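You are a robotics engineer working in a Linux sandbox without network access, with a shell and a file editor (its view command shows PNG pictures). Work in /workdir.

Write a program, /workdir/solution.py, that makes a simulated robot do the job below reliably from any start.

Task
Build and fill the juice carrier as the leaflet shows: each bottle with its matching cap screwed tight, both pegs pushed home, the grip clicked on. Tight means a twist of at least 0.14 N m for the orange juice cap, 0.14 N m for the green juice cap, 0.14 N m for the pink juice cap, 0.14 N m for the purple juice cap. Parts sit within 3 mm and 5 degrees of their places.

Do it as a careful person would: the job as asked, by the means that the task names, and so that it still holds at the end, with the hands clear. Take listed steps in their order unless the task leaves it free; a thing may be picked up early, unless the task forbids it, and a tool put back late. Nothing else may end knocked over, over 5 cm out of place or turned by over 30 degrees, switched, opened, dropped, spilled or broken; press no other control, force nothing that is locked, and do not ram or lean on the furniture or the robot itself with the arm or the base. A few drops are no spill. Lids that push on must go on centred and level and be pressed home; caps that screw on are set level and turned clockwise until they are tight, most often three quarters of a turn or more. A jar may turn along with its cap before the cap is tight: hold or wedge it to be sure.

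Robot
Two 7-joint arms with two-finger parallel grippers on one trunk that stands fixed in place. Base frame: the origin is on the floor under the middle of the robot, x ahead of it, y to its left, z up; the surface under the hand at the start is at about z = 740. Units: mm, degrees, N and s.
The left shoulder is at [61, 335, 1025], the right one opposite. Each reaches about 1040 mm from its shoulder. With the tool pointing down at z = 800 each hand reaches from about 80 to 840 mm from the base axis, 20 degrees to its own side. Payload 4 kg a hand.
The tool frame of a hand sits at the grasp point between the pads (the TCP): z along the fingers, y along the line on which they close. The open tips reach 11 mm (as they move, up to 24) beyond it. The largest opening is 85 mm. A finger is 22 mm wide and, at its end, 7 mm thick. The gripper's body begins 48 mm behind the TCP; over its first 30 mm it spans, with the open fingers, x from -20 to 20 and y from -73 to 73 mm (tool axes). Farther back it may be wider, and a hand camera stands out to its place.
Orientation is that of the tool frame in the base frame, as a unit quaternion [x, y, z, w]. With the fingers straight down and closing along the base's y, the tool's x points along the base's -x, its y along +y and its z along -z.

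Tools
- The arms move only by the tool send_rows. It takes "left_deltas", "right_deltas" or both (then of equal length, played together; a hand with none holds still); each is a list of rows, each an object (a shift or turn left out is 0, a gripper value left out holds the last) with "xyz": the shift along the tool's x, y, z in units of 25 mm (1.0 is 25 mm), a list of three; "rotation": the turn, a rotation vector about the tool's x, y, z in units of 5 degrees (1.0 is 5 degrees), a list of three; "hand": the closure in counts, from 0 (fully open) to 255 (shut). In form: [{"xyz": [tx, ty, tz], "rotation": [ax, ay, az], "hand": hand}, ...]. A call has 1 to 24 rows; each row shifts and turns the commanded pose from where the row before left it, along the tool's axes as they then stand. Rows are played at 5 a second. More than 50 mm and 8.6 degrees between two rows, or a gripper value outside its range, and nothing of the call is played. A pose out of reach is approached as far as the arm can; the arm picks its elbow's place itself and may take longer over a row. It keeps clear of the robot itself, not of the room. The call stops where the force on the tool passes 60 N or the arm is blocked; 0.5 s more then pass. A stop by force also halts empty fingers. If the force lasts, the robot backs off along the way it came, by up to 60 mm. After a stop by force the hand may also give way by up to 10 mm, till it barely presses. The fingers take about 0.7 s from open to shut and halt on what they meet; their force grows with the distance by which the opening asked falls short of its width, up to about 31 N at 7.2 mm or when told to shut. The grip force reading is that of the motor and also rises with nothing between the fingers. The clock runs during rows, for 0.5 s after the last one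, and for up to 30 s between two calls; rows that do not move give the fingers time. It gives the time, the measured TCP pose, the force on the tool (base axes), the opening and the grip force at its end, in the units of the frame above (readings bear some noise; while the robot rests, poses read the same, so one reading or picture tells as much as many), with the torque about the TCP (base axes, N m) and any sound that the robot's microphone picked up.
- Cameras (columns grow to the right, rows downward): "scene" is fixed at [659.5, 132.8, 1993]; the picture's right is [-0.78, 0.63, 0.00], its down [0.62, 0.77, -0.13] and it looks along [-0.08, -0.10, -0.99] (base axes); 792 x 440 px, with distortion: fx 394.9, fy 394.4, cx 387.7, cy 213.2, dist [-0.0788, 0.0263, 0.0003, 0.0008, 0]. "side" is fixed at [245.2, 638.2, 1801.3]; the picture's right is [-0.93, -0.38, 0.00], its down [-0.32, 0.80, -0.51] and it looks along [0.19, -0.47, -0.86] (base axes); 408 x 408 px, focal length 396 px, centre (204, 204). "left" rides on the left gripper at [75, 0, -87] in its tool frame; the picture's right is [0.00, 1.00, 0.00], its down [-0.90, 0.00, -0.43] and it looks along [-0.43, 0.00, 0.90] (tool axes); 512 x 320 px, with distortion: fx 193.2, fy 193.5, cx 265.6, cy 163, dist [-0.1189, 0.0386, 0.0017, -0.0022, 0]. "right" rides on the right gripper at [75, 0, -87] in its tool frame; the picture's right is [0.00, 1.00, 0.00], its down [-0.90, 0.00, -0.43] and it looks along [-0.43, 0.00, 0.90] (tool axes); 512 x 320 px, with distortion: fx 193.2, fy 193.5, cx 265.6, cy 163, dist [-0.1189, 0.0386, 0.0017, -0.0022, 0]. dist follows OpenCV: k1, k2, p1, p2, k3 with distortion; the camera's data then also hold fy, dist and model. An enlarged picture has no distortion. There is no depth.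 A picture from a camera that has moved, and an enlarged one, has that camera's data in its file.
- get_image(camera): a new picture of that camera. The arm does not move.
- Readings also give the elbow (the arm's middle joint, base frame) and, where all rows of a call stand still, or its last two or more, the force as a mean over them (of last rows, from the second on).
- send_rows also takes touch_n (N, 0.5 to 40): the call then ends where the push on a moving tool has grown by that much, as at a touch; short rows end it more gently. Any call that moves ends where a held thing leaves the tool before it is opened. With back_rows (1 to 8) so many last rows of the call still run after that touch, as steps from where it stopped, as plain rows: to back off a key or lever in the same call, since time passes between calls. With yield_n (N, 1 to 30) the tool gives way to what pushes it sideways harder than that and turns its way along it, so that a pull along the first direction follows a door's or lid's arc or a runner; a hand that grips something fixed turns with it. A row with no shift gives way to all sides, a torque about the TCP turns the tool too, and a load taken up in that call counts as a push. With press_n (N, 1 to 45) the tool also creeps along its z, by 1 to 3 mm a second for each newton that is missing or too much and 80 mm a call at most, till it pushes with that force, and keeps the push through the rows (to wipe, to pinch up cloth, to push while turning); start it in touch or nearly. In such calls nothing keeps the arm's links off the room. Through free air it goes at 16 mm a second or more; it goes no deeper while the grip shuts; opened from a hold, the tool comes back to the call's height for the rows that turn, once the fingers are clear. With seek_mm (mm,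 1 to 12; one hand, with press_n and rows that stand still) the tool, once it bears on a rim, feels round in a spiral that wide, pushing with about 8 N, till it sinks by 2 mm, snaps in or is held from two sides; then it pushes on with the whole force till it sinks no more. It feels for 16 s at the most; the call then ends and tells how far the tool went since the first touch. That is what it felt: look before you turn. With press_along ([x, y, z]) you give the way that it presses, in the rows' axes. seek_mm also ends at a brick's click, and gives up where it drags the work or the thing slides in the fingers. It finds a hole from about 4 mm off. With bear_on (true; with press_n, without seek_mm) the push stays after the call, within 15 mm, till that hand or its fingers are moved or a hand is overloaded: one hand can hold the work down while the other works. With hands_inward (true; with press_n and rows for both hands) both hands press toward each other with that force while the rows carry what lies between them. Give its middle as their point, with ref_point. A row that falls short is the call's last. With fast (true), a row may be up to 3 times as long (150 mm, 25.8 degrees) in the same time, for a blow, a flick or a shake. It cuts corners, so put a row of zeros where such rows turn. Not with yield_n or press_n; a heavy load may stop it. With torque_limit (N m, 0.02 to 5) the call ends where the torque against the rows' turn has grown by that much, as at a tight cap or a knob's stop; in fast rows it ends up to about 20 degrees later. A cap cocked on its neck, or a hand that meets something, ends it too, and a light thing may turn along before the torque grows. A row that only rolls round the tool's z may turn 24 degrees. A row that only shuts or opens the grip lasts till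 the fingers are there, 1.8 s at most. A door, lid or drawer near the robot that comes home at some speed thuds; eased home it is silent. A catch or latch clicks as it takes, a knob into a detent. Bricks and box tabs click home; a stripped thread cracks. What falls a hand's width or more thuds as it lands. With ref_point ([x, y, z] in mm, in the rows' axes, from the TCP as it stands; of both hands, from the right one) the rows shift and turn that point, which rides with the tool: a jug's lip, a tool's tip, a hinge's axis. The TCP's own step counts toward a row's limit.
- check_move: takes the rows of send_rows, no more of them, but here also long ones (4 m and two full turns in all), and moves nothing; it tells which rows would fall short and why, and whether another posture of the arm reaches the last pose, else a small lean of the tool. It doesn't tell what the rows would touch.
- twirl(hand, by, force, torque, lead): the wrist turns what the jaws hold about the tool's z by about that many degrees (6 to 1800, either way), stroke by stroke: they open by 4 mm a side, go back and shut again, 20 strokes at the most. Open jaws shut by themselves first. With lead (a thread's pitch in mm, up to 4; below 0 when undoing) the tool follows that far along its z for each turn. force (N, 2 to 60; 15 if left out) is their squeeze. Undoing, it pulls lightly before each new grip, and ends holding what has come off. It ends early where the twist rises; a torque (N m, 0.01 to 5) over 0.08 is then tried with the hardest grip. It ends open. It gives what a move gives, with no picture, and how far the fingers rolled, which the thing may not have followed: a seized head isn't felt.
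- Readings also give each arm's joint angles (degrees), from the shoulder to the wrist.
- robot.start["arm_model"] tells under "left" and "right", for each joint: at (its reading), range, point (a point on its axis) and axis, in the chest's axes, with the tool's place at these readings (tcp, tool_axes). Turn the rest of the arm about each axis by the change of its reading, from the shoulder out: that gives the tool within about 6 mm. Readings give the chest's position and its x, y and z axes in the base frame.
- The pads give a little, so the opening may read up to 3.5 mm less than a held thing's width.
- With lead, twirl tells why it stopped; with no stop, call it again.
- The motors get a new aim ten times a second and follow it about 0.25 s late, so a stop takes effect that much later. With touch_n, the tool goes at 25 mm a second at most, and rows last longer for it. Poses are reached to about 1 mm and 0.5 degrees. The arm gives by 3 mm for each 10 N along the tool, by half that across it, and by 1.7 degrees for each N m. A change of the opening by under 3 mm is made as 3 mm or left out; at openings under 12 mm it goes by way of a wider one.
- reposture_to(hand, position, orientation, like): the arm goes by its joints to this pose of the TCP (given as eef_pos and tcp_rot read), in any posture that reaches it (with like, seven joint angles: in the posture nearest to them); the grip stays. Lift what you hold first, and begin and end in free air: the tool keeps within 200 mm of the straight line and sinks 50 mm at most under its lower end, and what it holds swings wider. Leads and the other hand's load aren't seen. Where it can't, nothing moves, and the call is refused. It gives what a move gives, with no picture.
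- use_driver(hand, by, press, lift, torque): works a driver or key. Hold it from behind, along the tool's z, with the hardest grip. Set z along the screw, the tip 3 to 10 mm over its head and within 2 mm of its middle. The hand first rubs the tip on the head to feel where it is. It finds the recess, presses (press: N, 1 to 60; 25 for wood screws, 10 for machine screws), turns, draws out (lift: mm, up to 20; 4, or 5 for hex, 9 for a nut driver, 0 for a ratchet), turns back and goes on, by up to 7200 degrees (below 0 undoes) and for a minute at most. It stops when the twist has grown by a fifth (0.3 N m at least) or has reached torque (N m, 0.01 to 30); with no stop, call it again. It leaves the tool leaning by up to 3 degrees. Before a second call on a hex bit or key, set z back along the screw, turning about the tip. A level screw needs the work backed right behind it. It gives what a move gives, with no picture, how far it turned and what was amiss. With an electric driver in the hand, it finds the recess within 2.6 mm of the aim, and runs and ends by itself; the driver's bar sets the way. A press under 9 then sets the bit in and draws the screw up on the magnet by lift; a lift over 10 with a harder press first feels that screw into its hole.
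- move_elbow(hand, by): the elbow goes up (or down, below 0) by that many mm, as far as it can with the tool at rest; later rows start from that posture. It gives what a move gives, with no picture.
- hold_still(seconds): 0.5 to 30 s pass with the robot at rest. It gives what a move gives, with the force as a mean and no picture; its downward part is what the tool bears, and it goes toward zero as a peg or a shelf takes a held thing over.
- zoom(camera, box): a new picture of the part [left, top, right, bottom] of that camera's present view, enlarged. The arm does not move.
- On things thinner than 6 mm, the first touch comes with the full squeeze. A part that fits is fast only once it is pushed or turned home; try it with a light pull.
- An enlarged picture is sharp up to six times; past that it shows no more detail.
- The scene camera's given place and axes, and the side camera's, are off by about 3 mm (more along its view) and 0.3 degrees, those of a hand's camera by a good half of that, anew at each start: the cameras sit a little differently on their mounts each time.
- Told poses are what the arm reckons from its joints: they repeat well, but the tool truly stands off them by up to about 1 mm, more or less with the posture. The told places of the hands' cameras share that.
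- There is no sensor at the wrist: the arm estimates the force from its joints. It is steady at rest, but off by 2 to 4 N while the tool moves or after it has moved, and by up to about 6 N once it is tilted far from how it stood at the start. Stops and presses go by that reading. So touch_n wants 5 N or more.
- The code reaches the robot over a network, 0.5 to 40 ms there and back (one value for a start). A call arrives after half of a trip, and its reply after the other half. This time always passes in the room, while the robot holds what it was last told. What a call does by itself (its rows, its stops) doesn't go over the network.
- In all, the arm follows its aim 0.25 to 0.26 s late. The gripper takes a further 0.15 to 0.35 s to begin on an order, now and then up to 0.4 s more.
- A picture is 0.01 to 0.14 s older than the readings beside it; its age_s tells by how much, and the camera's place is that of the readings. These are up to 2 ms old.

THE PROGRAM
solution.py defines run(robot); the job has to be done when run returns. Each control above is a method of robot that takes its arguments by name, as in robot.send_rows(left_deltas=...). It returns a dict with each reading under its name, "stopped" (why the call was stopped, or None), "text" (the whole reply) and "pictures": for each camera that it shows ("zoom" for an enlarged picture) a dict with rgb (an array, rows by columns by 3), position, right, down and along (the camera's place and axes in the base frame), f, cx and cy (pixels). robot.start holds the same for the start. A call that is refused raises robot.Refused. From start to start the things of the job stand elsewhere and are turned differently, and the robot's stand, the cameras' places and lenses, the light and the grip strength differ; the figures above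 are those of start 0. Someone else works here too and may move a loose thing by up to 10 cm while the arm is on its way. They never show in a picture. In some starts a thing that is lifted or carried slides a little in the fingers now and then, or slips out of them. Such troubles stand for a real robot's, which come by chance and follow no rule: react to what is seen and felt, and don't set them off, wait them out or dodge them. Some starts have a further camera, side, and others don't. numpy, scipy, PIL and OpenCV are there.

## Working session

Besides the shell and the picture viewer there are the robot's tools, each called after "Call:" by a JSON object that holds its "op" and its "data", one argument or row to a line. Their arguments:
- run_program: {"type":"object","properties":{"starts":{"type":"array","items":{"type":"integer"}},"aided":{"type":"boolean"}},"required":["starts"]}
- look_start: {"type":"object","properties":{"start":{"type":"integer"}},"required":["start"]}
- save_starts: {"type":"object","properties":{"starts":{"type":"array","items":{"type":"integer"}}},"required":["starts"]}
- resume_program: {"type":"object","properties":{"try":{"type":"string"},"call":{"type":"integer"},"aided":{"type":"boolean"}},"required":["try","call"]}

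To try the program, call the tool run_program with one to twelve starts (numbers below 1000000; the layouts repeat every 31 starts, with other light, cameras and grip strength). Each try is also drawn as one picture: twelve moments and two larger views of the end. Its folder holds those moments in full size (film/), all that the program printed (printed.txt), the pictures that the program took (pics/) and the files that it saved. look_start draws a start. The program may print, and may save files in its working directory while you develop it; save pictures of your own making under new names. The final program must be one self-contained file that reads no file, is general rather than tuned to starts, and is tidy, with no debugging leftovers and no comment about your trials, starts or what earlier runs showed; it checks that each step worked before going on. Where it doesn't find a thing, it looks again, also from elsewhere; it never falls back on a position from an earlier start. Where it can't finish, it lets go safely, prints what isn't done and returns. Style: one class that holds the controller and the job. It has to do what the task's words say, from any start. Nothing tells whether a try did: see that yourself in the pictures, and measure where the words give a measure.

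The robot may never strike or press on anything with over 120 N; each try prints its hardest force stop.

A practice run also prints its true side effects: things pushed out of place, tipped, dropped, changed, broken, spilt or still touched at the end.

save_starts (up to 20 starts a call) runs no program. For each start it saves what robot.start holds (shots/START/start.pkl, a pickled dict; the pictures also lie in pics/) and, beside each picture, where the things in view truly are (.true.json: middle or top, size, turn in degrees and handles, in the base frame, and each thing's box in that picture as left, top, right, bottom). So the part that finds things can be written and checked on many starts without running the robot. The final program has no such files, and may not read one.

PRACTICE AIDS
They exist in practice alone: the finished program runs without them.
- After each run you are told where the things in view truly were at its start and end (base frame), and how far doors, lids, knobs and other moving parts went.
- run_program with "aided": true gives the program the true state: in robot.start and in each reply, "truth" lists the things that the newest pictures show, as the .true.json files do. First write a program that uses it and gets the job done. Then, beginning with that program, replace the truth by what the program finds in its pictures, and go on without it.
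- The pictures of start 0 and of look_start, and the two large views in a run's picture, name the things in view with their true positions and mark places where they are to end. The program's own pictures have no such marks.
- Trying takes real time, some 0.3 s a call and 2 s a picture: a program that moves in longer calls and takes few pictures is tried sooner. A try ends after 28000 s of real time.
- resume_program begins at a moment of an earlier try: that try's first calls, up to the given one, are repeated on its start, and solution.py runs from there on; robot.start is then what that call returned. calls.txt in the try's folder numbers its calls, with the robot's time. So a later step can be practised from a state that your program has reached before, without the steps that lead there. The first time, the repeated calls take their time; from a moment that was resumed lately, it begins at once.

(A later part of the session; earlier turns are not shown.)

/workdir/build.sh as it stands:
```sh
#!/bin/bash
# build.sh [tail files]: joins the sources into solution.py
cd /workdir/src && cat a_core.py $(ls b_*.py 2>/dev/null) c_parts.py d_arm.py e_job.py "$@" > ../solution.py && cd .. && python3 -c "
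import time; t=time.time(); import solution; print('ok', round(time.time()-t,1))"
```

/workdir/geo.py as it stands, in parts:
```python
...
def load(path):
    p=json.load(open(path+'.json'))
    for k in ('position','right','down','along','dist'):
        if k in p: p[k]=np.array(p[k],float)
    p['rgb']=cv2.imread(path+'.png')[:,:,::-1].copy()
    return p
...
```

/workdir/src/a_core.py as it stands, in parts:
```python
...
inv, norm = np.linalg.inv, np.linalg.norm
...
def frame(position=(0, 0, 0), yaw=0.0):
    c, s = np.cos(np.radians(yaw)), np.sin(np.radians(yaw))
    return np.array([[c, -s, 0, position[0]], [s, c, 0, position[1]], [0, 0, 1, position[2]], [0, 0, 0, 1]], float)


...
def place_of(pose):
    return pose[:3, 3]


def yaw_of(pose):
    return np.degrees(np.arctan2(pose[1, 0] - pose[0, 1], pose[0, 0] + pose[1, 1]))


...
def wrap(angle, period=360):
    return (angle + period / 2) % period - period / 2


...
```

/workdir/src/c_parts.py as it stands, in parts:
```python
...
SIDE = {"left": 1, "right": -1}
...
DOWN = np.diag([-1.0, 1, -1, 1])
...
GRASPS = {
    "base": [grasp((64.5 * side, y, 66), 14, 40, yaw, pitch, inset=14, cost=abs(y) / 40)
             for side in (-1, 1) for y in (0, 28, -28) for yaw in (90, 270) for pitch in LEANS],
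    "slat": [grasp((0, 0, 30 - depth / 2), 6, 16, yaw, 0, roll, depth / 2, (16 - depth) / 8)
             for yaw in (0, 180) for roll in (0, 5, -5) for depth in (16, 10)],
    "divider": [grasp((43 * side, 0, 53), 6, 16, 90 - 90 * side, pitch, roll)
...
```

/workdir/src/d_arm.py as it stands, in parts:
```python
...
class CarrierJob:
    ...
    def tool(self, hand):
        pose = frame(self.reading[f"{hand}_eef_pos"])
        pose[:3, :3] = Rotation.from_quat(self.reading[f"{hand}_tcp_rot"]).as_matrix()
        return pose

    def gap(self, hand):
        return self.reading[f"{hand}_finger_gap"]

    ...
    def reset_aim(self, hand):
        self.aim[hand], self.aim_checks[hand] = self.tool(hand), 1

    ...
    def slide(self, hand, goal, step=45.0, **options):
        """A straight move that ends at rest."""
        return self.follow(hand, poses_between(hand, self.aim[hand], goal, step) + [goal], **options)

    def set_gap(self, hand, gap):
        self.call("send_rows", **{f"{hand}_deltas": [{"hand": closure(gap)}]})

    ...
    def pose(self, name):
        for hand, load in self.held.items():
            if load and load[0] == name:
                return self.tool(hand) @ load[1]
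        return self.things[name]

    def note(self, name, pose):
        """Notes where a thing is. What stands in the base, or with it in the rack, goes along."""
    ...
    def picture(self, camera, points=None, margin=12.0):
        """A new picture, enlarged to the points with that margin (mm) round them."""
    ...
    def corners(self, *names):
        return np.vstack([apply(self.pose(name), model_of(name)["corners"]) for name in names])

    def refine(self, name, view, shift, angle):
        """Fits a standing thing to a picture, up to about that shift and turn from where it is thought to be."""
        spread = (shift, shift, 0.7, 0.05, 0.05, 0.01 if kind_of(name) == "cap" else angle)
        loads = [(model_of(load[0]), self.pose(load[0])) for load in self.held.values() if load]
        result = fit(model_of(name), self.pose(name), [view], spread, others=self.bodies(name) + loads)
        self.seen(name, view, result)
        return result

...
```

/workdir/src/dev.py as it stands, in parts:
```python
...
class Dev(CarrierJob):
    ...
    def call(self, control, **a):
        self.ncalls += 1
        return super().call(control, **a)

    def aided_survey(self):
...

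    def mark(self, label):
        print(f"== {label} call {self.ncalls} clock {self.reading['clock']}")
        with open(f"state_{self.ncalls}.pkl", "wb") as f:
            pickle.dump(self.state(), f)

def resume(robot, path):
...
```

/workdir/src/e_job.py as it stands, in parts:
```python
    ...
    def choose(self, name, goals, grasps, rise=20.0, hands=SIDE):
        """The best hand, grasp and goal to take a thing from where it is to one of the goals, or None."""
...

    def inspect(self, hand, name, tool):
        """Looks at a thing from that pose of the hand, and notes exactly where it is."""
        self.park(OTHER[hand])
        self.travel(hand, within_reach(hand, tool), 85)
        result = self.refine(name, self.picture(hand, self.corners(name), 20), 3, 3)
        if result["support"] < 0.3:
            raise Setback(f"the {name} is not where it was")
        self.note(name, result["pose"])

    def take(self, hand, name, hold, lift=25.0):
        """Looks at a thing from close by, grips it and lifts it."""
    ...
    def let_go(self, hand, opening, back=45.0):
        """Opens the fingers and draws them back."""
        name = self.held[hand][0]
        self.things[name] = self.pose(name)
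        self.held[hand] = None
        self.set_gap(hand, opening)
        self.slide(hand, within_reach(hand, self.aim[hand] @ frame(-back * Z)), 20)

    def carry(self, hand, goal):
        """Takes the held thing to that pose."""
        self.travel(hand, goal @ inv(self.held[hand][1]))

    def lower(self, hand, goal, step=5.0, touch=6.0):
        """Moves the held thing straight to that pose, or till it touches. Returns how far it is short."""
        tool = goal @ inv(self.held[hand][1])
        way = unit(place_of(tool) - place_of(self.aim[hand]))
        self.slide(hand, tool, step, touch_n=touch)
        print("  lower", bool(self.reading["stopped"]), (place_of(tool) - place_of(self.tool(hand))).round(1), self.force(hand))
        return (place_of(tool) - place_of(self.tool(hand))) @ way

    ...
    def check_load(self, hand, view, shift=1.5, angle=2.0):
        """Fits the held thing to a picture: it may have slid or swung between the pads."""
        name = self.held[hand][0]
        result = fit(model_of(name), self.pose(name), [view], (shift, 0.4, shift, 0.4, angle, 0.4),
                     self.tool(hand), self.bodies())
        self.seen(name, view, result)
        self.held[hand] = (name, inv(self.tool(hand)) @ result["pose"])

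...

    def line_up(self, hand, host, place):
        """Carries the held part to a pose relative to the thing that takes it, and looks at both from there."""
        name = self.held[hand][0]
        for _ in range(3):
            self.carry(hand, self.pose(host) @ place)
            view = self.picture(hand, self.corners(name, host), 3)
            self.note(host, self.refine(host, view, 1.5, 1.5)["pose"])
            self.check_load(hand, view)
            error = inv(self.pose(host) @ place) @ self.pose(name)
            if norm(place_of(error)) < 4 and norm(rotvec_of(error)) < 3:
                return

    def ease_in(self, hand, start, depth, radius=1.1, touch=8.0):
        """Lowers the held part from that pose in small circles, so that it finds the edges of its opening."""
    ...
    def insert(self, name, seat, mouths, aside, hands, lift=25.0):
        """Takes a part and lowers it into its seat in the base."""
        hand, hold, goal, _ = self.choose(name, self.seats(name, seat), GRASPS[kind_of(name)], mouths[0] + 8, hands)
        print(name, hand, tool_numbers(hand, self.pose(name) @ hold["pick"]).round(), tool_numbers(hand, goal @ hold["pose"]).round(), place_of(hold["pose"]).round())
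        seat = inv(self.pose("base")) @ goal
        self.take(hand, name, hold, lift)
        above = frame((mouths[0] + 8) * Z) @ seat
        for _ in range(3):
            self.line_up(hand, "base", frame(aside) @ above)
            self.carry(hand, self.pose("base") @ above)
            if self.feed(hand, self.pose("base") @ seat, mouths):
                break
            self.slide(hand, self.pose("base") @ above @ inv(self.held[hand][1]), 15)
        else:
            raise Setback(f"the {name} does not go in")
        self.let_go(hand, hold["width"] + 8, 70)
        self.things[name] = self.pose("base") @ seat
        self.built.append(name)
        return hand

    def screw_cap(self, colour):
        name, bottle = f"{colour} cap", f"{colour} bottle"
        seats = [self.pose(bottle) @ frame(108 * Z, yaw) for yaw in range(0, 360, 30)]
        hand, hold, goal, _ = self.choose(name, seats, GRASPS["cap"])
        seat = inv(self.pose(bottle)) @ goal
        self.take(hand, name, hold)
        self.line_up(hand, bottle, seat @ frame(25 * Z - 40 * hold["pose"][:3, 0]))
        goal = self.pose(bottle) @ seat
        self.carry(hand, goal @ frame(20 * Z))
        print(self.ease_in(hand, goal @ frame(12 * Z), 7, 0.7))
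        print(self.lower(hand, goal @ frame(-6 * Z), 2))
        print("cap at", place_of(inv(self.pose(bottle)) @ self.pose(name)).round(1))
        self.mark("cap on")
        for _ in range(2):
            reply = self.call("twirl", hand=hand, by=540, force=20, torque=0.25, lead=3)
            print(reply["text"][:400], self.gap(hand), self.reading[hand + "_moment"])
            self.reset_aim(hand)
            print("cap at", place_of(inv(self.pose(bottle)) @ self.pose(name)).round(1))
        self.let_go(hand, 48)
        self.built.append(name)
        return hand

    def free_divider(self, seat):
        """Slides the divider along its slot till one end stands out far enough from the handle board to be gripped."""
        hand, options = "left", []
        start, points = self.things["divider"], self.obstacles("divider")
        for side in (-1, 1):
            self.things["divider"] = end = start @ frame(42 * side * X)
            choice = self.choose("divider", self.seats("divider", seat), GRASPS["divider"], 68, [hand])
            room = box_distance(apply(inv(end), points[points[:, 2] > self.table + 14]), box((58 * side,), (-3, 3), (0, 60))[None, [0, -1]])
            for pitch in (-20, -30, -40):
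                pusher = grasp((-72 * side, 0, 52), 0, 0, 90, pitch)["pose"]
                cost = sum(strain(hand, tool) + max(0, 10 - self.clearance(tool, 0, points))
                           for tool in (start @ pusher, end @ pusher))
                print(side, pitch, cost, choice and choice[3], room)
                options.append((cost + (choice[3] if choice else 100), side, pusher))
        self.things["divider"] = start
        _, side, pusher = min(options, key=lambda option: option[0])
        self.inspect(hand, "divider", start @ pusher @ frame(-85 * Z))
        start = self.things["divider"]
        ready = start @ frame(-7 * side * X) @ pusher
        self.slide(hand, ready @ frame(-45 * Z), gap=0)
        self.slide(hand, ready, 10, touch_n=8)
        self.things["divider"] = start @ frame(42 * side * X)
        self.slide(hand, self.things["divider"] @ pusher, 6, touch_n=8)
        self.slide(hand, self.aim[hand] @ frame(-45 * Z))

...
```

View /workdir/tmp/b.png

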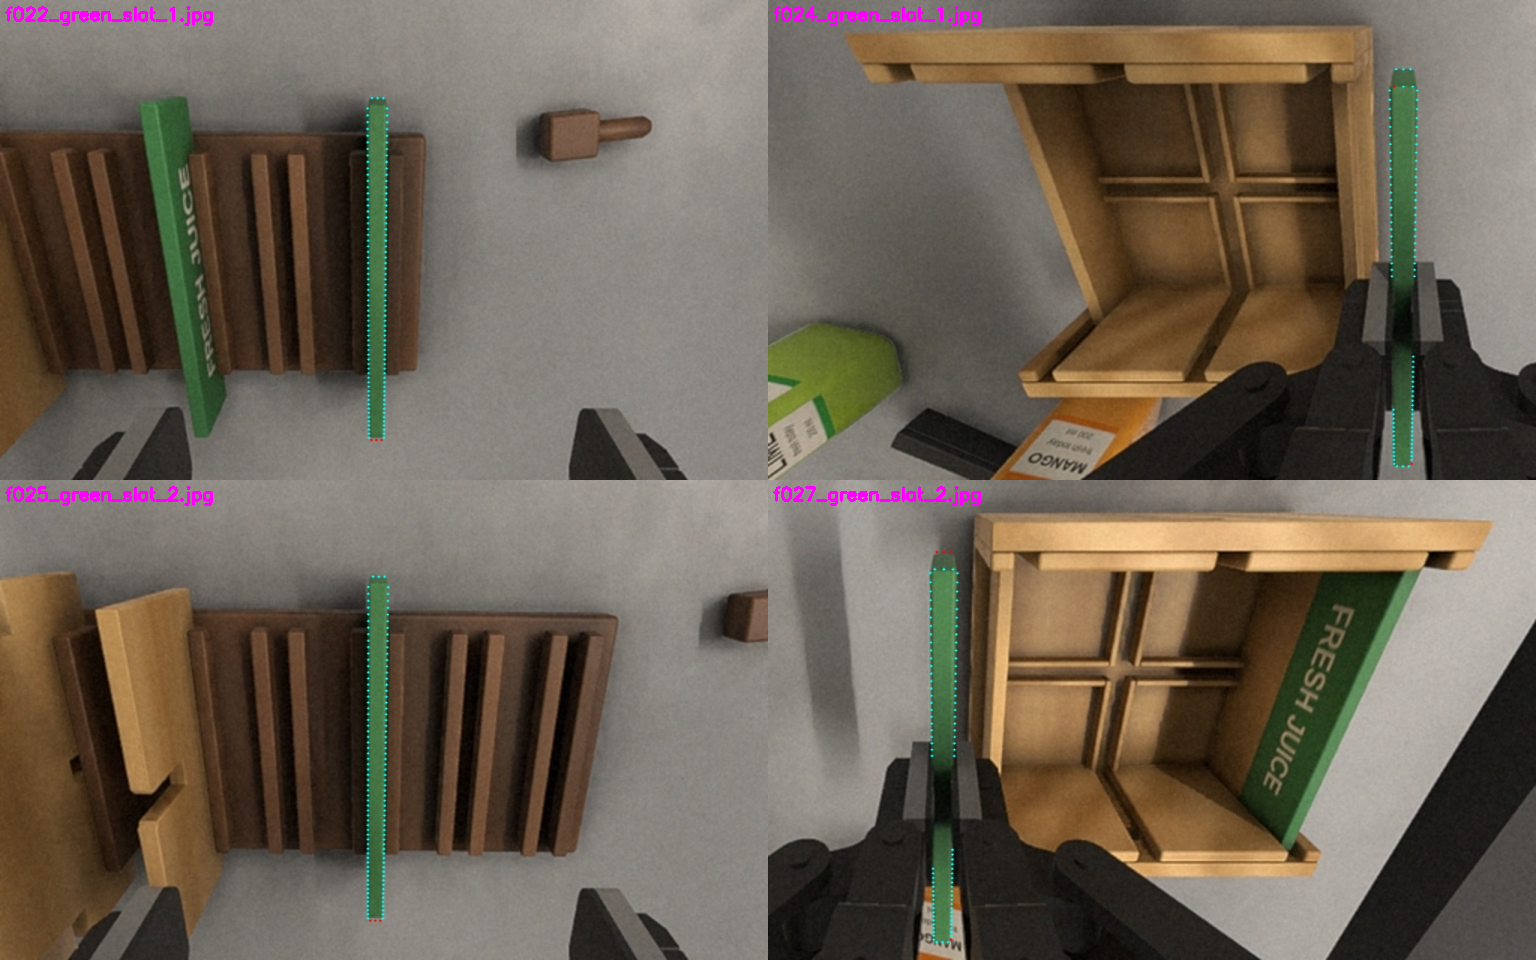

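View /workdir/tmp/a.png

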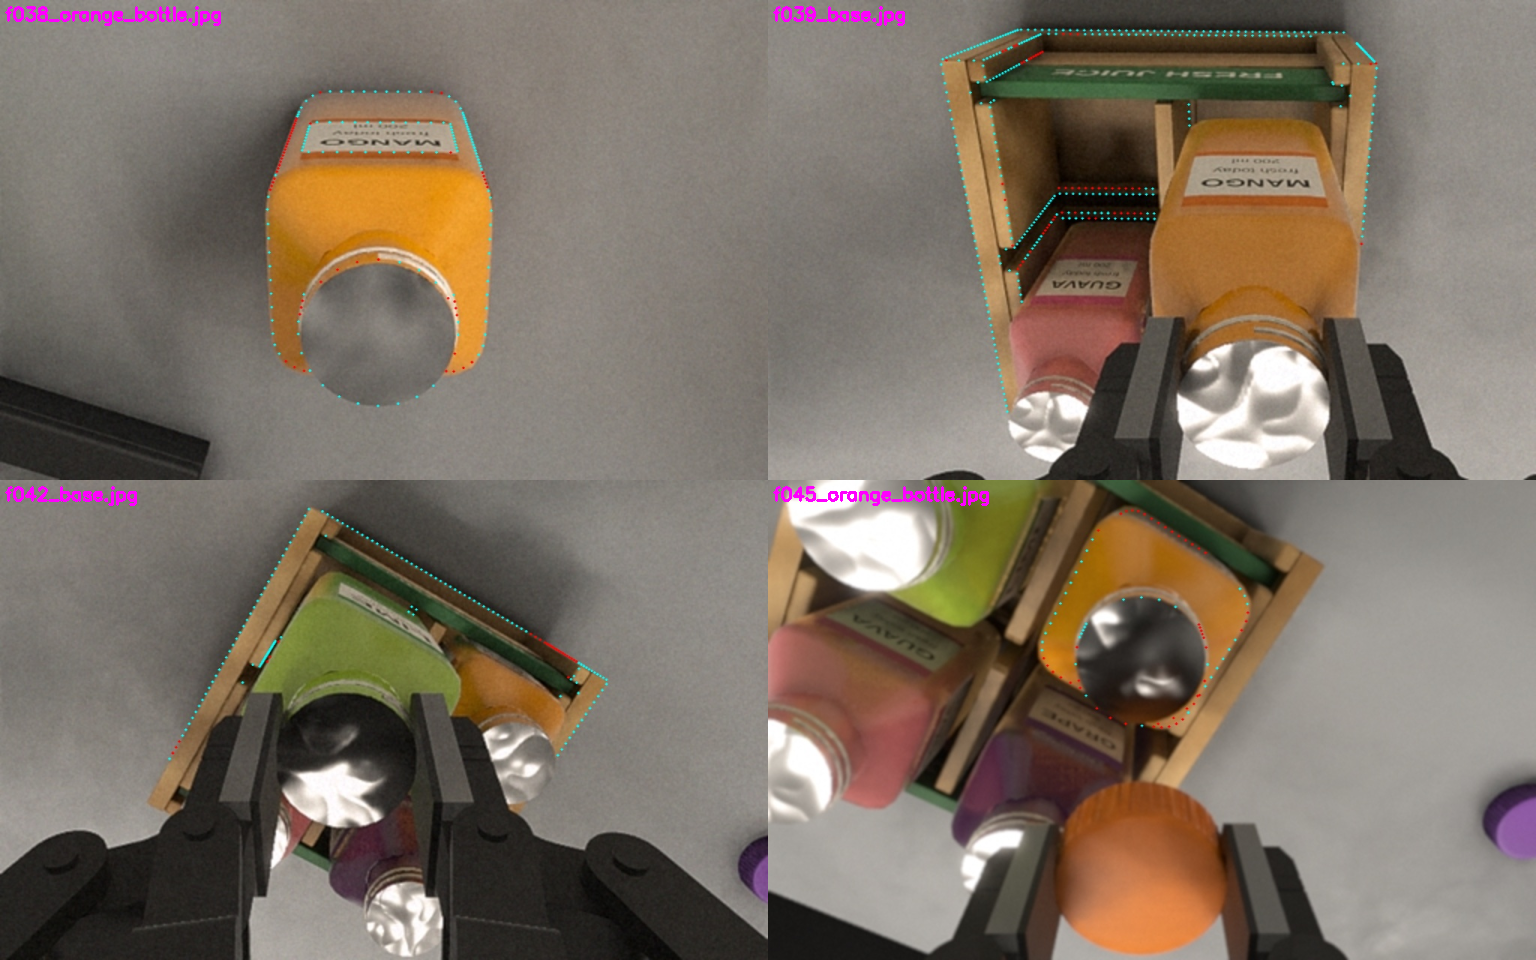

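```bash
cd /workdir && tail -22 runs/018_start0/solution.py; cut -c1-220 runs/018_start0/printed.txt | head -70; cut -c1-200 runs/019_start0/printed.txt; tail -30 runs/019_start0/calls.txt | head -8
```

```text
        print(f"== {label} call {self.ncalls} clock {self.reading['clock']}")
        with open(f"state_{self.ncalls}.pkl", "wb") as f:
            pickle.dump(self.state(), f)

def resume(robot, path):
    job = Dev.__new__(Dev)
    job.__dict__.update(pickle.load(open(path, "rb")))
    job.robot = robot
    if isinstance(job.built, dict):
        job.things.update({k: job.things["base"] @ v for k, v in job.built.items()}); job.built = list(job.built)
    job.reading.update(robot.start)
    return job

def run(robot):
    j = resume(robot, "/workdir/runs/017_start0/state_197.pkl")
    hand = "right"
    def show(reply):
        print([l for l in reply["text"].split("\n") if not l.startswith(("left_", "chest", "right_joint", "right_elbow"))], [k for k in reply if not k.startswith(("left", "right"))], reply["stopped"])
        t = j.call("get_image", camera="side")["truth"]
        print("   ", [(a["name"], a["centre"], a["yaw"], a["tilt"]) for a in t if a["name"] in ("carrier base", "mango juice bottle", "orange juice cap")])
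    for _ in range(4):
        show(j.call("twirl", hand=hand, by=150, force=20, torque=0.2, lead=3))
['clock: 404.9', 'right_eef_pos: [469.2, -94.1, 887.1]', 'right_tcp_rot: [1.0, -0.003, -0.003, 0.004]', 'right_wrist_force: [-0.4, 0.0, -0.6]', 'right_mean force: [-0.43, 0.09, -0.89]', 'right_moment: [-0.03, -0.01, -0.1
    [('carrier base', [435.0, -61.0, 779.0], 90.0, 0), ('mango juice bottle', [469.0, -93.0, 811.0], 84.0, 0), ('orange juice cap', [469.0, -93.0, 869.0], -121.0, 0)]
['clock: 422.8', 'right_eef_pos: [469.9, -93.4, 885.8]', 'right_tcp_rot: [0.966, -0.26, -0.004, 0.006]', 'right_wrist_force: [-0.4, -0.8, -0.3]', 'right_mean force: [-0.51, -0.54, -0.35]', 'right_moment: [0.01, -0.11, -0
    [('carrier base', [436.0, -62.0, 779.0], 90.0, 0), ('mango juice bottle', [470.0, -94.0, 811.0], 83.0, 0), ('orange juice cap', [470.0, -94.0, 867.0], 90.0, 0)]
['clock: 448.7', 'right_eef_pos: [469.7, -92.8, 884.4]', 'right_tcp_rot: [1.0, -0.015, -0.009, 0.002]', 'right_wrist_force: [0.1, -1.4, -1.0]', 'right_mean force: [0.06, -1.39, -1.02]', 'right_moment: [0.18, 0.02, -0.18]
    [('carrier base', [436.0, -62.0, 779.0], 90.0, 0), ('mango juice bottle', [470.0, -93.0, 811.0], 86.0, 0), ('orange juice cap', [470.0, -93.0, 865.0], -62.0, 0)]
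['clock: 461.1', 'right_eef_pos: [469.3, -93.3, 884.5]', 'right_tcp_rot: [0.993, -0.119, -0.009, 0.002]', 'right_wrist_force: [0.7, -0.6, -0.5]', 'right_mean force: [0.69, -0.57, -0.46]', 'right_moment: [-0.01, 0.04, -0.
    [('carrier base', [441.0, -56.0, 779.0], 81.0, 0), ('mango juice bottle', [469.0, -93.0, 811.0], 76.0, 0), ('orange juice cap', [469.0, -93.0, 865.0], -74.0, 0)]
-2 -179.9 -0.25 [-0.5, -1.6, -0.6] [90.0, 88.0, -60.0] []
-2 -177.7 -0.23 [0.4, -1.2, -0.5] [90.0, 90.0, -58.0] []
2 -179.7 -0.04 [0.3, -0.9, -1.3] [90.0, 88.0, -59.0] []
2 178.6 -0.06 [-0.6, -1.0, -1.3] [90.0, 86.0, -61.0] []
2 176.6 -0.11 [-0.7, -1.0, -1.2] [90.0, 84.0, -63.0] []
2 174.6 -0.01 [-0.3, -0.7, -1.3] [90.0, 83.0, -65.0] []
2 173.0 0.11 [-0.2, -1.0, -0.5] [90.0, 82.0, -67.0] []
2 170.9 0.1 [0.2, -0.8, -0.5] [89.0, 81.0, -69.0] []
2 169.0 0.25 [-0.3, -2.7, 0.1] [88.0, 79.0, -70.0] []
2 167.1 0.07 [-0.6, -1.8, -0.8] [86.0, 78.0, -72.0] []
-2 168.3 -0.27 [-0.2, -1.2, -0.1] [86.0, 79.0, -71.0] []
-2 170.1 -0.17 [0.1, -1.0, 0.2] [86.0, 80.0, -69.0] []
-2 172.3 -0.1 [1.2, -0.5, -1.2] [86.0, 83.0, -67.0] []
-2 174.2 -0.22 [1.0, -0.7, -0.6] [86.0, 84.0, -65.0] []
-2 176.2 -0.23 [0.6, -1.2, -0.8] [86.0, 86.0, -63.0] []
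-2 178.3 -0.05 [0.0, -0.8, -0.7] [86.0, 89.0, -61.0] []
-2 -179.7 -0.13 [-0.3, -1.0, -0.7] [86.0, 90.0, -59.0] []
-2 -177.8 -0.14 [0.1, -0.9, -1.5] [86.0, 92.0, -57.0] []
-2 -176.2 -0.45 [-0.1, -1.1, -1.5] [86.0, 94.0, -56.0] []
-2 -174.2 -0.37 [0.6, -0.7, -1.3] [86.0, 94.0, -54.0] []
-2 -171.9 -0.36 [0.0, -0.2, -1.5] [86.0, 94.0, -51.0] []
-2 -170.0 -0.36 [0.3, -0.9, -1.0] [86.0, 94.0, -49.0] []
-5 -165.2 -0.14 [-0.2, -1.0, 0.2] [86.0, 94.0, -45.0] []
-5 -159.8 -0.25 [-0.1, -0.5, 0.0] [86.0, 94.0, -39.0] []
-5 -154.9 -0.2 [-0.2, -0.6, 0.2] [86.0, 94.0, -34.0] []
-5 -149.7 -0.17 [1.1, 0.0, -0.7] [86.0, 94.0, -29.0] []
227 466.4 s send_rows
228 466.4 s get_image
229 467.7 s send_rows
230 467.7 s get_image
231 469.0 s send_rows
232 469.0 s get_image
233 470.4 s send_rows
234 470.4 s get_image
```

```bash
cd /workdir && cat > src/x.py <<'EOF'

def run(robot):
    j = resume(robot, "/workdir/runs/017_start0/state_197.pkl")
    hand = "right"
    def truth():
        t = j.call("get_image", camera="side")["truth"]
        y = [a["yaw"] for a in t if a["name"] in ("carrier base", "mango juice bottle", "orange juice cap")]
        return y, wrap(y[2] - y[1])
    r = j.call("twirl", hand=hand, by=720, force=20, torque=0.2, lead=3.3)
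    print(r["stopped"], r["fingers rolled"], r["strokes"], j.tool(hand)[:3, 3], truth())
    j.set_gap(hand, 0)
    def step(deg, n, **o):
        r = j.call("send_rows", right_deltas=[{"rotation": [0, 0, deg / 5]}] * n + [{}], **o)
        print(deg, n, o, r["stopped"], round(yaw_of(j.tool(hand) @ DOWN), 1), j.tool(hand)[:3, 3], r["right_moment"][2], r["right_wrist_force"], truth(), [l for l in r["text"].split("\n") if "sound" in l or "crack" in l])
    step(0, 6, press_n=15)
    for lim in (0.2, 0.25, 0.3, 0.4):
        step(1.5, 16, press_n=15, torque_limit=lim)
        step(-2, 2)
    step(0, 6, press_n=35)
    for _ in range(6):
        step(1.5, 3, press_n=35)
EOF
./build.sh dev.py x.py
```

```text
ok 1.5
```

Call:
{"op": "resume_program", "data": {
  "try": "017_start0",
  "call": 197,
  "aided": true
}}

```text
start 0: the program ran to its end; ended at 458 s after 35 calls; force stops 0; side effects: cr mango is still touched; cr mango cap is still touched; picture: runs/020_start0/film.png
truly, at the start (base frame, mm): carrier base middle [422.0, -170.0, 779.0], turned -35.0 degrees; plain slat middle [633.0, 298.0, 767.0], turned -101.0 degrees; green slat middle [598.0, 304.0, 767.0], turned -101.0 degrees; plain slat middle [702.0, 284.0, 767.0], turned -101.0 degrees; green slat middle [667.0, 291.0, 767.0], turned -101.0 degrees; cross divider middle [736.0, 278.0, 782.0], turned -101.0 degrees; handle board middle [775.0, 270.0, 844.0], turned -101.0 degrees; locking peg middle [556.0, 567.0, 748.0], turned 132.0 degrees; locking peg middle [511.0, 270.0, 748.0], turned -5.0 degrees; mango juice bottle middle [533.0, 94.0, 799.0], turned -21.0 degrees; lime juice bottle middle [693.0, 60.0, 799.0], turned -17.0 degrees; guava juice bottle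 middle [769.0, -467.0, 799.0], turned 80.0 degrees; grape juice bottle middle [690.0, -120.0, 799.0], turned 160.0 degrees; orange juice cap middle [571.0, -277.0, 747.0], turned -49.0 degrees; green juice cap middle [694.0, -192.0, 747.0], turned 100.0 degrees; pink juice cap middle [697.0, -333.0, 747.0], turned 83.0 degrees
truly, at the end (base frame, mm): carrier base middle [444.0, -51.0, 779.0], turned 81.0 degrees; plain slat middle [382.0, -42.0, 767.0], turned -99.0 degrees; green slat middle [382.0, -42.0, 797.0], turned -99.0 degrees; plain slat middle [506.0, -61.0, 767.0], turned -99.0 degrees; green slat middle [506.0, -61.0, 797.0], turned -99.0 degrees; cross divider middle [444.0, -51.0, 782.0], turned 171.0 degrees; handle board middle [776.0, 269.0, 844.0], turned -101.0 degrees; locking peg middle [556.0, 567.0, 748.0], turned 132.0 degrees; locking peg middle [511.0, 270.0, 748.0], turned -5.0 degrees; mango juice bottle middle [472.0, -88.0, 811.0], turned 68.0 degrees; lime juice bottle middle [481.0, -26.0, 811.0], turned 81.0 degrees; guava juice bottle middle [414.0, -14.0, 811.0], turned 81.0 degrees; grape juice bottle middle [406.0, -78.0, 811.0], turned 172.0 degrees; orange juice cap middle [472.0, -88.0, 865.0], turned -82.0 degrees; green juice cap middle [694.0, -192.0, 747.0], turned 100.0 degrees; pink juice cap middle [697.0, -333.0, 747.0], turned 83.0 degrees
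the twist at the wrist rose to the torque asked for 448.0 5 [469.6 -92.9 883.4] ([88.0, 83.0, -67.0], -150.0)
0 6 {'press_n': 15} None 172.9 [469.6 -92.7 883.4] -0.29 [-1.2, -2.1, 15.3] ([88.0, 83.0, -67.0], -150.0) []
1.5 16 {'press_n': 15, 'torque_limit': 0.2} stopped in row 2 (right hand): the torque grew by the amount asked; the commanded pose is now the measured one 172.0 [469.3 -93.  883.4] -0.19 [-0.2, -1.2, 0.1] ([88.0, 82.0, -68.0], -150.0) []
-2 2 {} None 176.0 [469.8 -92.8 883.4] -0.23 [-0.4, -0.9, -1.0] ([88.0, 86.0, -64.0], -150.0) []
1.5 16 {'press_n': 15, 'torque_limit': 0.25} stopped in row 3 (right hand): the torque grew by the amount asked; the commanded pose is now the measured one 174.2 [470.  -92.2 882.8] -0.2 [-0.5, -0.5, -1.2] ([88.0, 86.0, -64.0], -150.0) []
-2 2 {} None 177.9 [470.3 -91.9 882.7] -0.09 [0.2, 0.4, -0.1] ([88.0, 89.0, -60.0], -149.0) []
1.5 16 {'press_n': 15, 'torque_limit': 0.3} stopped in row 6 (right hand): the torque grew by the amount asked; the commanded pose is now the measured one 171.2 [469.6 -92.4 882.1] -0.06 [0.3, -1.2, 0.6] ([88.0, 85.0, -65.0], -150.0) []
-2 2 {} None 175.1 [469.8 -91.9 882.1] -0.03 [1.2, -0.6, 0.4] ([88.0, 88.0, -61.0], -149.0) []
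1.5 16 {'press_n': 15, 'torque_limit': 0.4} stopped in row 14 (right hand): the torque grew by the amount asked; the commanded pose is now the measured one 156.1 [470.4 -93.1 879.9] 0.05 [-0.6, -0.4, 0.2] ([88.0, 80.0, -70.0], -150.0) []
-2 2 {} None 160.0 [470.7 -93.  879.9] -0.11 [1.2, 0.4, -0.4] ([88.0, 84.0, -66.0], -150.0) []
0 6 {'press_n': 35} None 160.0 [471.9 -92.3 875.2] 0.04 [-4.5, -6.4, 33.6] ([88.0, 84.0, -65.0], -149.0) []
1.5 3 {'press_n': 35} None 155.9 [472.2 -92.6 869. ] 0.08 [-2.9, -6.2, 30.1] ([88.0, 84.0, -66.0], -150.0) []
1.5 3 {'press_n': 35} None 151.9 [471.9 -93.1 869. ] 0.51 [-4.7, -6.5, 34.6] ([88.0, 80.0, -70.0], -150.0) []
1.5 3 {'press_n': 35} None 148.0 [471.8 -93.3 868.8] 0.85 [-3.8, -7.3, 36.0] ([88.0, 79.0, -71.0], -150.0) []
1.5 3 {'press_n': 35} None 143.3 [473.5 -92.  868.9] 0.68 [-2.4, -5.0, 34.4] ([85.0, 75.0, -75.0], -150.0) []
1.5 3 {'press_n': 35} None 139.3 [473.5 -92.  868.7] 0.9 [-2.2, -5.8, 36.5] ([85.0, 72.0, -78.0], -150.0) []
1.5 3 {'press_n': 35} None 134.6 [474.5 -90.3 868.9] 0.78 [0.5, -3.0, 32.9] ([81.0, 68.0, -82.0], -150.0) []
```

```bash
cd /workdir && python3 - <<'EOF'
import re
s=open('src/e_job.py').read()
a=s.index("    def screw_cap"); b=s.index("    def free_divider")
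s=s[:a]+'''    def screw_cap(self, colour):
        name, bottle = f"{colour} cap", f"{colour} bottle"
        seats = [self.pose(bottle) @ frame(106 * Z, yaw) for yaw in range(0, 360, 30)]
        hand, hold, goal, _ = self.choose(name, seats, GRASPS["cap"])
        seat = inv(self.pose(bottle)) @ goal
        self.take(hand, name, hold)
        self.line_up(hand, ["base", bottle], seat @ frame(27 * Z - 40 * hold["pose"][:3, 0]))
        goal = self.pose(bottle) @ seat
        self.carry(hand, goal @ frame(22 * Z))
        self.ease_in(hand, goal @ frame(14 * Z), 7, 0.7)
        height = self.lower(hand, goal @ frame(-3 * Z), 2) - 3
        print("cap at", place_of(inv(self.pose(bottle)) @ self.pose(name)).round(1), height)
        reply = self.call("twirl", hand=hand, by=900, force=20, torque=0.2, lead=3.3)
        print(reply["stopped"], reply["fingers rolled"], self.gap(hand))
        self.reset_aim(hand)
        print("cap at", place_of(inv(self.pose(bottle)) @ self.pose(name)).round(1))
        self.tell()
        self.set_gap(hand, 0)
        self.call("send_rows", **{f"{hand}_deltas": [{}] * 3 + [{"rotation": [0, 0, 0.3]}] * 8}, press_n=8)
        self.tell()
        self.reset_aim(hand)
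        self.slide(hand, self.aim[hand] @ frame(-1.5 * Z, -8), 1)
        self.let_go(hand, 50)
        self.tell()
        self.things[name] = self.pose(bottle) @ seat
        self.built.append(name)
        self.inspect(hand, "base", self.aim[hand] @ frame(-50 * Z), 5, 6)
        return hand

'''+s[b:]
s=s.replace('''    def line_up(self, hand, host, place):
        """Carries the held part to a pose relative to the thing that takes it, and looks at both from there."""
        name = self.held[hand][0]
        for _ in range(3):
            self.carry(hand, self.pose(host) @ place)
            view = self.picture(hand, self.corners(name, host), 3)
            self.note(host, self.refine(host, view, 1.5, 1.5)["pose"])
            self.check_load(hand, view)
            error = inv(self.pose(host) @ place) @ self.pose(name)
''','''    def line_up(self, hand, hosts, place):
        """Carries the held part to a pose relative to the thing that takes it, and looks at both from there."""
        name = self.held[hand][0]
        for _ in range(3):
            self.carry(hand, self.pose(hosts[-1]) @ place)
            view = self.picture(hand, self.corners(name, *hosts), 3)
            for host in hosts:
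                self.note(host, self.refine(host, view, 1.5, 1.5)["pose"])
            self.check_load(hand, view)
            error = inv(self.pose(hosts[-1]) @ place) @ self.pose(name)
''').replace('self.line_up(hand, "base", frame(aside) @ above)','self.line_up(hand, ["base"], frame(aside) @ above)')
s=s.replace("def inspect(self, hand, name, tool):","def inspect(self, hand, name, tool, shift=3.0, angle=3.0):").replace("self.corners(name), 20), 3, 3)","self.corners(name), 20), shift, angle)")
open('src/e_job.py','w').write(s)
s=open('src/dev.py').read()
s=s.replace("    def mark(self, label):",'''    def tell(self, *words):
        t = self.robot.get_image(camera="scene").get("truth", []); self.ncalls += 1
        print("   truth", [(a["name"].split()[0], *[int(v) for v in a["centre"]], int(a["yaw"]), a.get("tilt")) for a in t if any(w in a["name"] for w in words or self.words)])

    words = ("base",)
    def mark(self, label):''')
open('src/dev.py','w').write(s)
EOF
cat > src/x.py <<'EOF'

def run(robot):
    j = resume(robot, "/workdir/runs/017_start0/state_184.pkl")
    print(list(j.things))
    j.things["purple cap"] = frame((480, -280, 740))
    v = j.picture("scene", j.corners("purple cap"), 60)
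    j.note("purple cap", j.refine("purple cap", v, 15, 1)["pose"])
    for c, w in (("orange", "mango"), ("purple", "grape"), ("green", "lime"), ("pink", "guava")):
        j.words = ("base", w, c)
        j.screw_cap(c)
        j.mark(c)
EOF
./build.sh dev.py x.py; python3 -c "
import pickle
s=pickle.load(open('runs/017_start0/state_184.pkl','rb'))
for k,v in s['things'].items(): print(k,v[:3,3].round())
print(s['mount_error'], s['ncalls'])
"
```

```text
ok 1.2
rack [738. 278. 740.]
handle [777. 270. 752.]
peg 1 [549. 575. 740.]
peg 2 [521. 269. 740.]
orange cap [ 571. -277.  740.]
green cap [ 694. -192.  740.]
pink cap [ 697. -333.  740.]
base [435. -61. 739.]
plain slat 1 [373. -61. 751.]
plain slat 2 [498. -61. 751.]
green slat 1 [373. -61. 781.]
green slat 2 [498. -61. 781.]
divider [435. -61. 751.]
purple bottle [402. -93. 751.]
pink bottle [402. -29. 751.]
orange bottle [469. -93. 751.]
green bottle [469. -29. 751.]
{'left': array([[ 9.99988762e-01,  4.56074624e-04,  4.71880153e-03,
         2.62246801e+00],
       [-4.55927180e-04,  9.99999896e-01, -3.23215548e-05,
         4.82167688e-01],
       [-4.71881578e-03,  3.01697617e-05,  9.99988866e-01,
        -1.13659047e+00],
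       [ 0.00000000e+00,  0.00000000e+00,  0.00000000e+00,
         1.00000000e+00]]), 'right': array([[ 9.99998880e-01,  1.01628329e-03,  1.09911531e-03,
         1.10739779e+00],
       [-1.01609071e-03,  9.99999468e-01, -1.75760734e-04,
         1.87991251e+00],
       [-1.09929335e-03,  1.74643736e-04,  9.99999381e-01,
         2.19048316e+00],
       [ 0.00000000e+00,  0.00000000e+00,  0.00000000e+00,
         1.00000000e+00]])} 184
```

Call:
{"op": "resume_program", "data": {
  "try": "017_start0",
  "call": 184,
  "aided": true
}}

```text
start 0: the program crashed; ended at 575 s after 57 calls; force stops 0; side effects: cr lime cap is still touched; picture: runs/021_start0/film.png
truly, at the start (base frame, mm): carrier base middle [422.0, -170.0, 779.0], turned -35.0 degrees; plain slat middle [633.0, 298.0, 767.0], turned -101.0 degrees; green slat middle [598.0, 304.0, 767.0], turned -101.0 degrees; plain slat middle [702.0, 284.0, 767.0], turned -101.0 degrees; green slat middle [667.0, 291.0, 767.0], turned -101.0 degrees; cross divider middle [736.0, 278.0, 782.0], turned -101.0 degrees; handle board middle [775.0, 270.0, 844.0], turned -101.0 degrees; locking peg middle [556.0, 567.0, 748.0], turned 132.0 degrees; locking peg middle [511.0, 270.0, 748.0], turned -5.0 degrees; mango juice bottle middle [533.0, 94.0, 799.0], turned -21.0 degrees; lime juice bottle middle [693.0, 60.0, 799.0], turned -17.0 degrees; guava juice bottle middle [769.0, -467.0, 799.0], turned 80.0 degrees; grape juice bottle middle [690.0, -120.0, 799.0], turned 160.0 degrees; orange juice cap middle [571.0, -277.0, 747.0], turned -49.0 degrees; green juice cap middle [694.0, -192.0, 747.0], turned 100.0 degrees; pink juice cap middle [697.0, -333.0, 747.0], turned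 83.0 degrees
truly, at the end (base frame, mm): carrier base middle [441.0, -62.0, 779.0], turned 79.0 degrees; plain slat middle [379.0, -50.0, 767.0], turned -101.0 degrees; green slat middle [379.0, -50.0, 797.0], turned -101.0 degrees; plain slat middle [502.0, -74.0, 767.0], turned -101.0 degrees; green slat middle [502.0, -73.0, 797.0], turned -101.0 degrees; cross divider middle [441.0, -61.0, 782.0], turned 169.0 degrees; handle board middle [776.0, 269.0, 844.0], turned -101.0 degrees; locking peg middle [556.0, 567.0, 748.0], turned 132.0 degrees; locking peg middle [511.0, 270.0, 748.0], turned -5.0 degrees; mango juice bottle middle [467.0, -98.0, 811.0], turned 79.0 degrees; lime juice bottle middle [478.0, -37.0, 811.0], turned 79.0 degrees; guava juice bottle middle [412.0, -23.0, 811.0], turned 79.0 degrees; grape juice bottle middle [402.0, -87.0, 811.0], turned 167.0 degrees; orange juice cap middle [467.0, -98.0, 865.0], turned 19.0 degrees; green juice cap middle [485.0, -37.0, 893.0], turned 82.0 degrees; pink juice cap middle [697.0, -333.0, 747.0], turned 83.0 degrees
er', 437, -58, 779, 86, 0), ('mango', 468, -91, 811, 85, 0), ('orange', 468, -91, 865, 26, 0)]
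  f049 base: sup 0.76/370 at [437.9 -58.1 740. ] yaw 86.0 d [ 4.  -3.3  0.8] [-0.   0.  -4.8]
== orange call 209 clock 461.5
  f050 purple cap: sup 0.90/77 at [ 464.5 -318.   740. ] yaw 0.0 d [-4.4 -1.6  0. ] [-0. -0.  0.]
gripped purple cap 36.5 [ 0.9 -1.  -0.1] [ 0.8 -0.5 -0.5]
lifted purple cap 36.5 [ 0.3 -1.4 -1.7]
  f051 base: sup 0.79/193 at [437.9 -57.7 740.3] yaw 86.1 d [0.4 0.1 0.3] [-0.  -0.   0.1]
  f052 purple bottle: sup 0.87/82 at [402.4 -87.4 752.6] yaw 176.0 d [ 0.1 -0.   0.3] [ 0.   0.  -0.1]
  f053 purple cap: sup 0.82/62 at [361.9 -84.3 884.6] yaw 26.1 d [-0.9  0.4  0.2] [0.  0.1 0. ]
  ease False [ 1.2 -0.4  0.4] [ 0.4  1.  -5.3]
  lower True [ 1.2 -0.8 -7.9] [ 0.6 -0.9  0.3]
cap at [  1.1  -0.7 110.9] 4.909080446278282
the twist at the wrist rose to the torque asked for 432.0 54.3
cap at [  3.2  -1.2 107. ]
   truth [('carrier', 439, -60, 779, 83, 0), ('grape', 401, -87, 811, 168, 0)]
   truth [('carrier', 441, -62, 779, 79, 0), ('grape', 401, -87, 811, 161, 0)]
   truth [('carrier', 441, -62, 779, 79, 0), ('grape', 402, -87, 811, 167, 0)]
  f054 base: sup 0.65/299 at [441.2 -61.6 740.3] yaw 79.4 d [-3.6 -3.6 -0.1] [ 0.  -0.  -6.7]
== purple call 232 clock 560.4
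  f055 green cap: sup 0.92/77 at [ 694.2 -192.2  740.2] yaw 100.0 d [-0.3 -0.1  0.2] [ 0. -0.  0.]
gripped green cap 36.9 [0.2 0.  0.1] [ 0.6  0.3 -0.3]
lifted green cap 36.9 [ 0.3 -0.7 -3. ]
Traceback (most recent call last):
  File "solution.py", line 973, in run
    j.screw_cap(c)
    ~~~~~~~~~~~^^^
  File "solution.py", line 834, in screw_cap
    self.line_up(hand, ["base", bottle], seat @ frame(27 * Z - 40 * hold["pose"][:3, 0]))
    ~~~~~~~~~~~~^^^^^^^^^^^^^^^^^^^^^^^^^^^^^^^^^^^^^^^^^^^^^^^^^^^^^^^^^^^^^^^^^^^^^^^^^
  File "solution.py", line 770, in line_up
    self.carry(hand, self.pose(hosts[-1]) @ place)
    ~~~~~~~~~~^^^^^^^^^^^^^^^^^^^^^^^^^^^^^^^^^^^^
  File "solution.py", line 732, in carry
    self.travel(hand, goal @ inv(self.held[hand][1]))
    ~~~~~~~~~~~^^^^^^^^^^^^^^^^^^^^^^^^^^^^^^^^^^^^^^
  File "solution.py", line 585, in travel
    raise Setback(f"the {hand} hand did not get to its goal")
<run_path>.Setback: the right hand did not get to its goal
```

```bash
cd /workdir && head -20 runs/021_start0/printed.txt; tail -8 runs/021_start0/calls.txt; ls runs/021_start0 runs/021_start0/film
```

```text
['rack', 'handle', 'peg 1', 'peg 2', 'orange cap', 'green cap', 'pink cap', 'base', 'plain slat 1', 'plain slat 2', 'green slat 1', 'green slat 2', 'divider', 'purple bottle', 'pink bottle', 'orange bottle', 'green bottle']
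  f044 purple cap: sup 0.96/81 at [ 468.8 -316.4  740. ] yaw 0.0 d [-11.2 -36.4   0. ] [ 0. -0.  0.]
  f045 orange cap: sup 0.87/77 at [ 571.6 -277.5  740. ] yaw -49.0 d [0.8 0.1 0. ] [ 0.  0. -0.]
gripped orange cap 36.9 [ 0.1 -1.  -0.2] [-0.4  0.5 -0. ]
lifted orange cap 36.9 [ 0.6 -0.4 -1.9]
  f046 base: sup 0.61/294 at [434.7 -62.2 739.2] yaw 90.8 d [-1.1  0.8 -0.1] [-0.   0.   0.8]
  f047 orange bottle: sup 0.62/82 at [467.9 -92.6 751.3] yaw 90.4 d [ 1.1  0.4 -0. ] [ 0.   0.  -0.4]
  f048 orange cap: sup 0.58/66 at [ 488.2 -128.3  883.1] yaw 119.9 d [-0.5 -0.1 -0.3] [-0.  -0.3  0. ]
  ease True [ 0.8 -1.3  2.2] [-0.1  0.6 -8.3]
  lower True [ 0.4  0.5 -8.7] [ 0.3 -0.7  0.1]
cap at [ -0.4   0.4 111.7] 5.689688122932338
the twist at the wrist rose to the torque asked for 450.0 54.7
cap at [ -0.3   1.1 107.4]
   truth [('carrier', 437, -58, 779, 86, 0), ('mango', 467, -92, 811, 83, 0), ('orange', 467, -92, 865, 23, 0)]
   truth [('carrier', 437, -58, 779, 86, 0), ('mango', 468, -92, 811, 78, 0), ('orange', 468, -92, 865, 18, 0)]
   truth [('carrier', 437, -58, 779, 86, 0), ('mango', 468, -91, 811, 85, 0), ('orange', 468, -91, 865, 26, 0)]
  f049 base: sup 0.76/370 at [437.9 -58.1 740. ] yaw 86.0 d [ 4.  -3.3  0.8] [-0.   0.  -4.8]
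== orange call 209 clock 461.5
  f050 purple cap: sup 0.90/77 at [ 464.5 -318.   740. ] yaw 0.0 d [-4.4 -1.6  0. ] [-0. -0.  0.]
gripped purple cap 36.5 [ 0.9 -1.  -0.1] [ 0.8 -0.5 -0.5]
234 564.6 s send_rows
235 564.6 s zoom
236 565.8 s send_rows
237 568.1 s send_rows
238 569.9 s send_rows
239 571.3 s send_rows
240 574.6 s send_rows
241 575.3 s send_rows
runs/021_start0:
calls.txt
f044.pkl
f044_purple_cap.jpg
f045.pkl
f045_orange_cap.jpg
f046.pkl
f046_base.jpg
f047.pkl
f047_orange_bottle.jpg
f048.pkl
f048_orange_cap.jpg
f049.pkl
f049_base.jpg
f050.pkl
f050_purple_cap.jpg
f051.pkl
f051_base.jpg
f052.pkl
f052_purple_bottle.jpg
f053.pkl
f053_purple_cap.jpg
f054.pkl
f054_base.jpg
f055.pkl
f055_green_cap.jpg
film
film.png
pics
printed.txt
solution.py
state_209.pkl
state_232.pkl

runs/021_start0/film:
00_287s.png
01_304s.png
02_339s.png
03_357s.png
04_381s.png
05_452s.png
06_456s.png
07_460s.png
08_551s.png
09_551s.png
10_559s.png
11_575s.png
```

View /workdir/runs/021_start0/film.png

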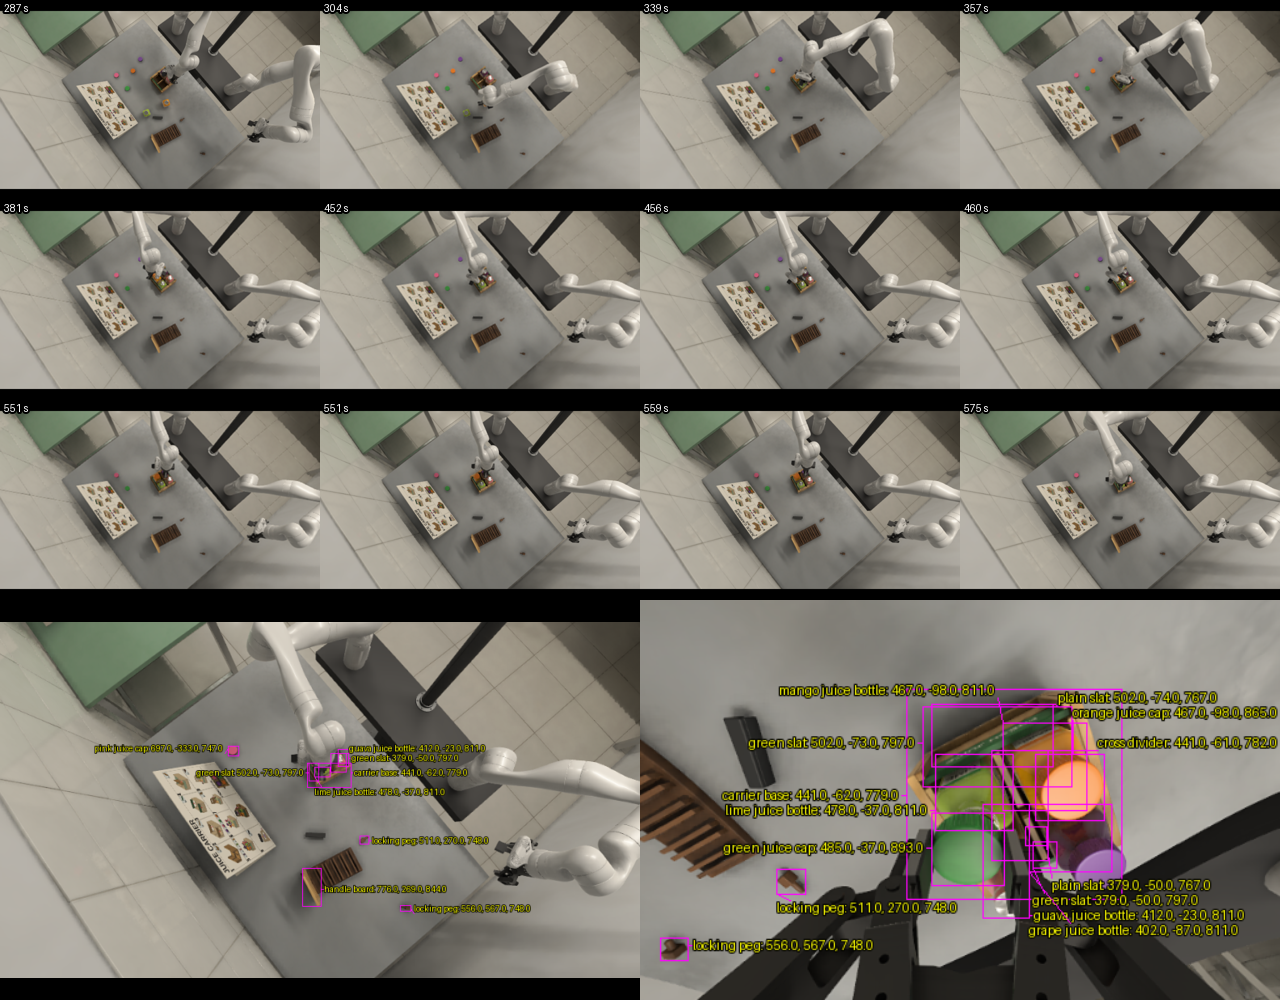

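```bash
cd /workdir && python3 - <<'EOF'
s=open('src/dev.py').read()
s=s.replace('''        return super().call(control, **a)
''','''        r = super().call(control, **a)
        odd = [l for l in r["text"].split("\\n") if not l.startswith(("clock", "left_", "right_", "chest", "picture", "stopped")) and l.strip()]
        if control == "send_rows" and (r["stopped"] or odd):
            hands = [h for h in SIDE if h + "_deltas" in a]
            print(f"   [{self.ncalls}]", str(r["stopped"])[:110], str(odd)[:200], [r[h + "_joint angles"] for h in hands] if "touch_n" not in a else "")
        return r
''')
open('src/dev.py','w').write(s)
EOF
cat > src/x.py <<'EOF'

def run(robot):
    j = resume(robot, "/workdir/runs/021_start0/state_232.pkl")
    for c, w in (("green", "lime"), ("pink", "guava")):
        j.words = ("base", w, c)
        try: j.screw_cap(c)
        except Setback as e:
            print(e, j.reading["text"]); return
        j.mark(c)
EOF
./build.sh dev.py x.py
```

```text
ok 1.1
```

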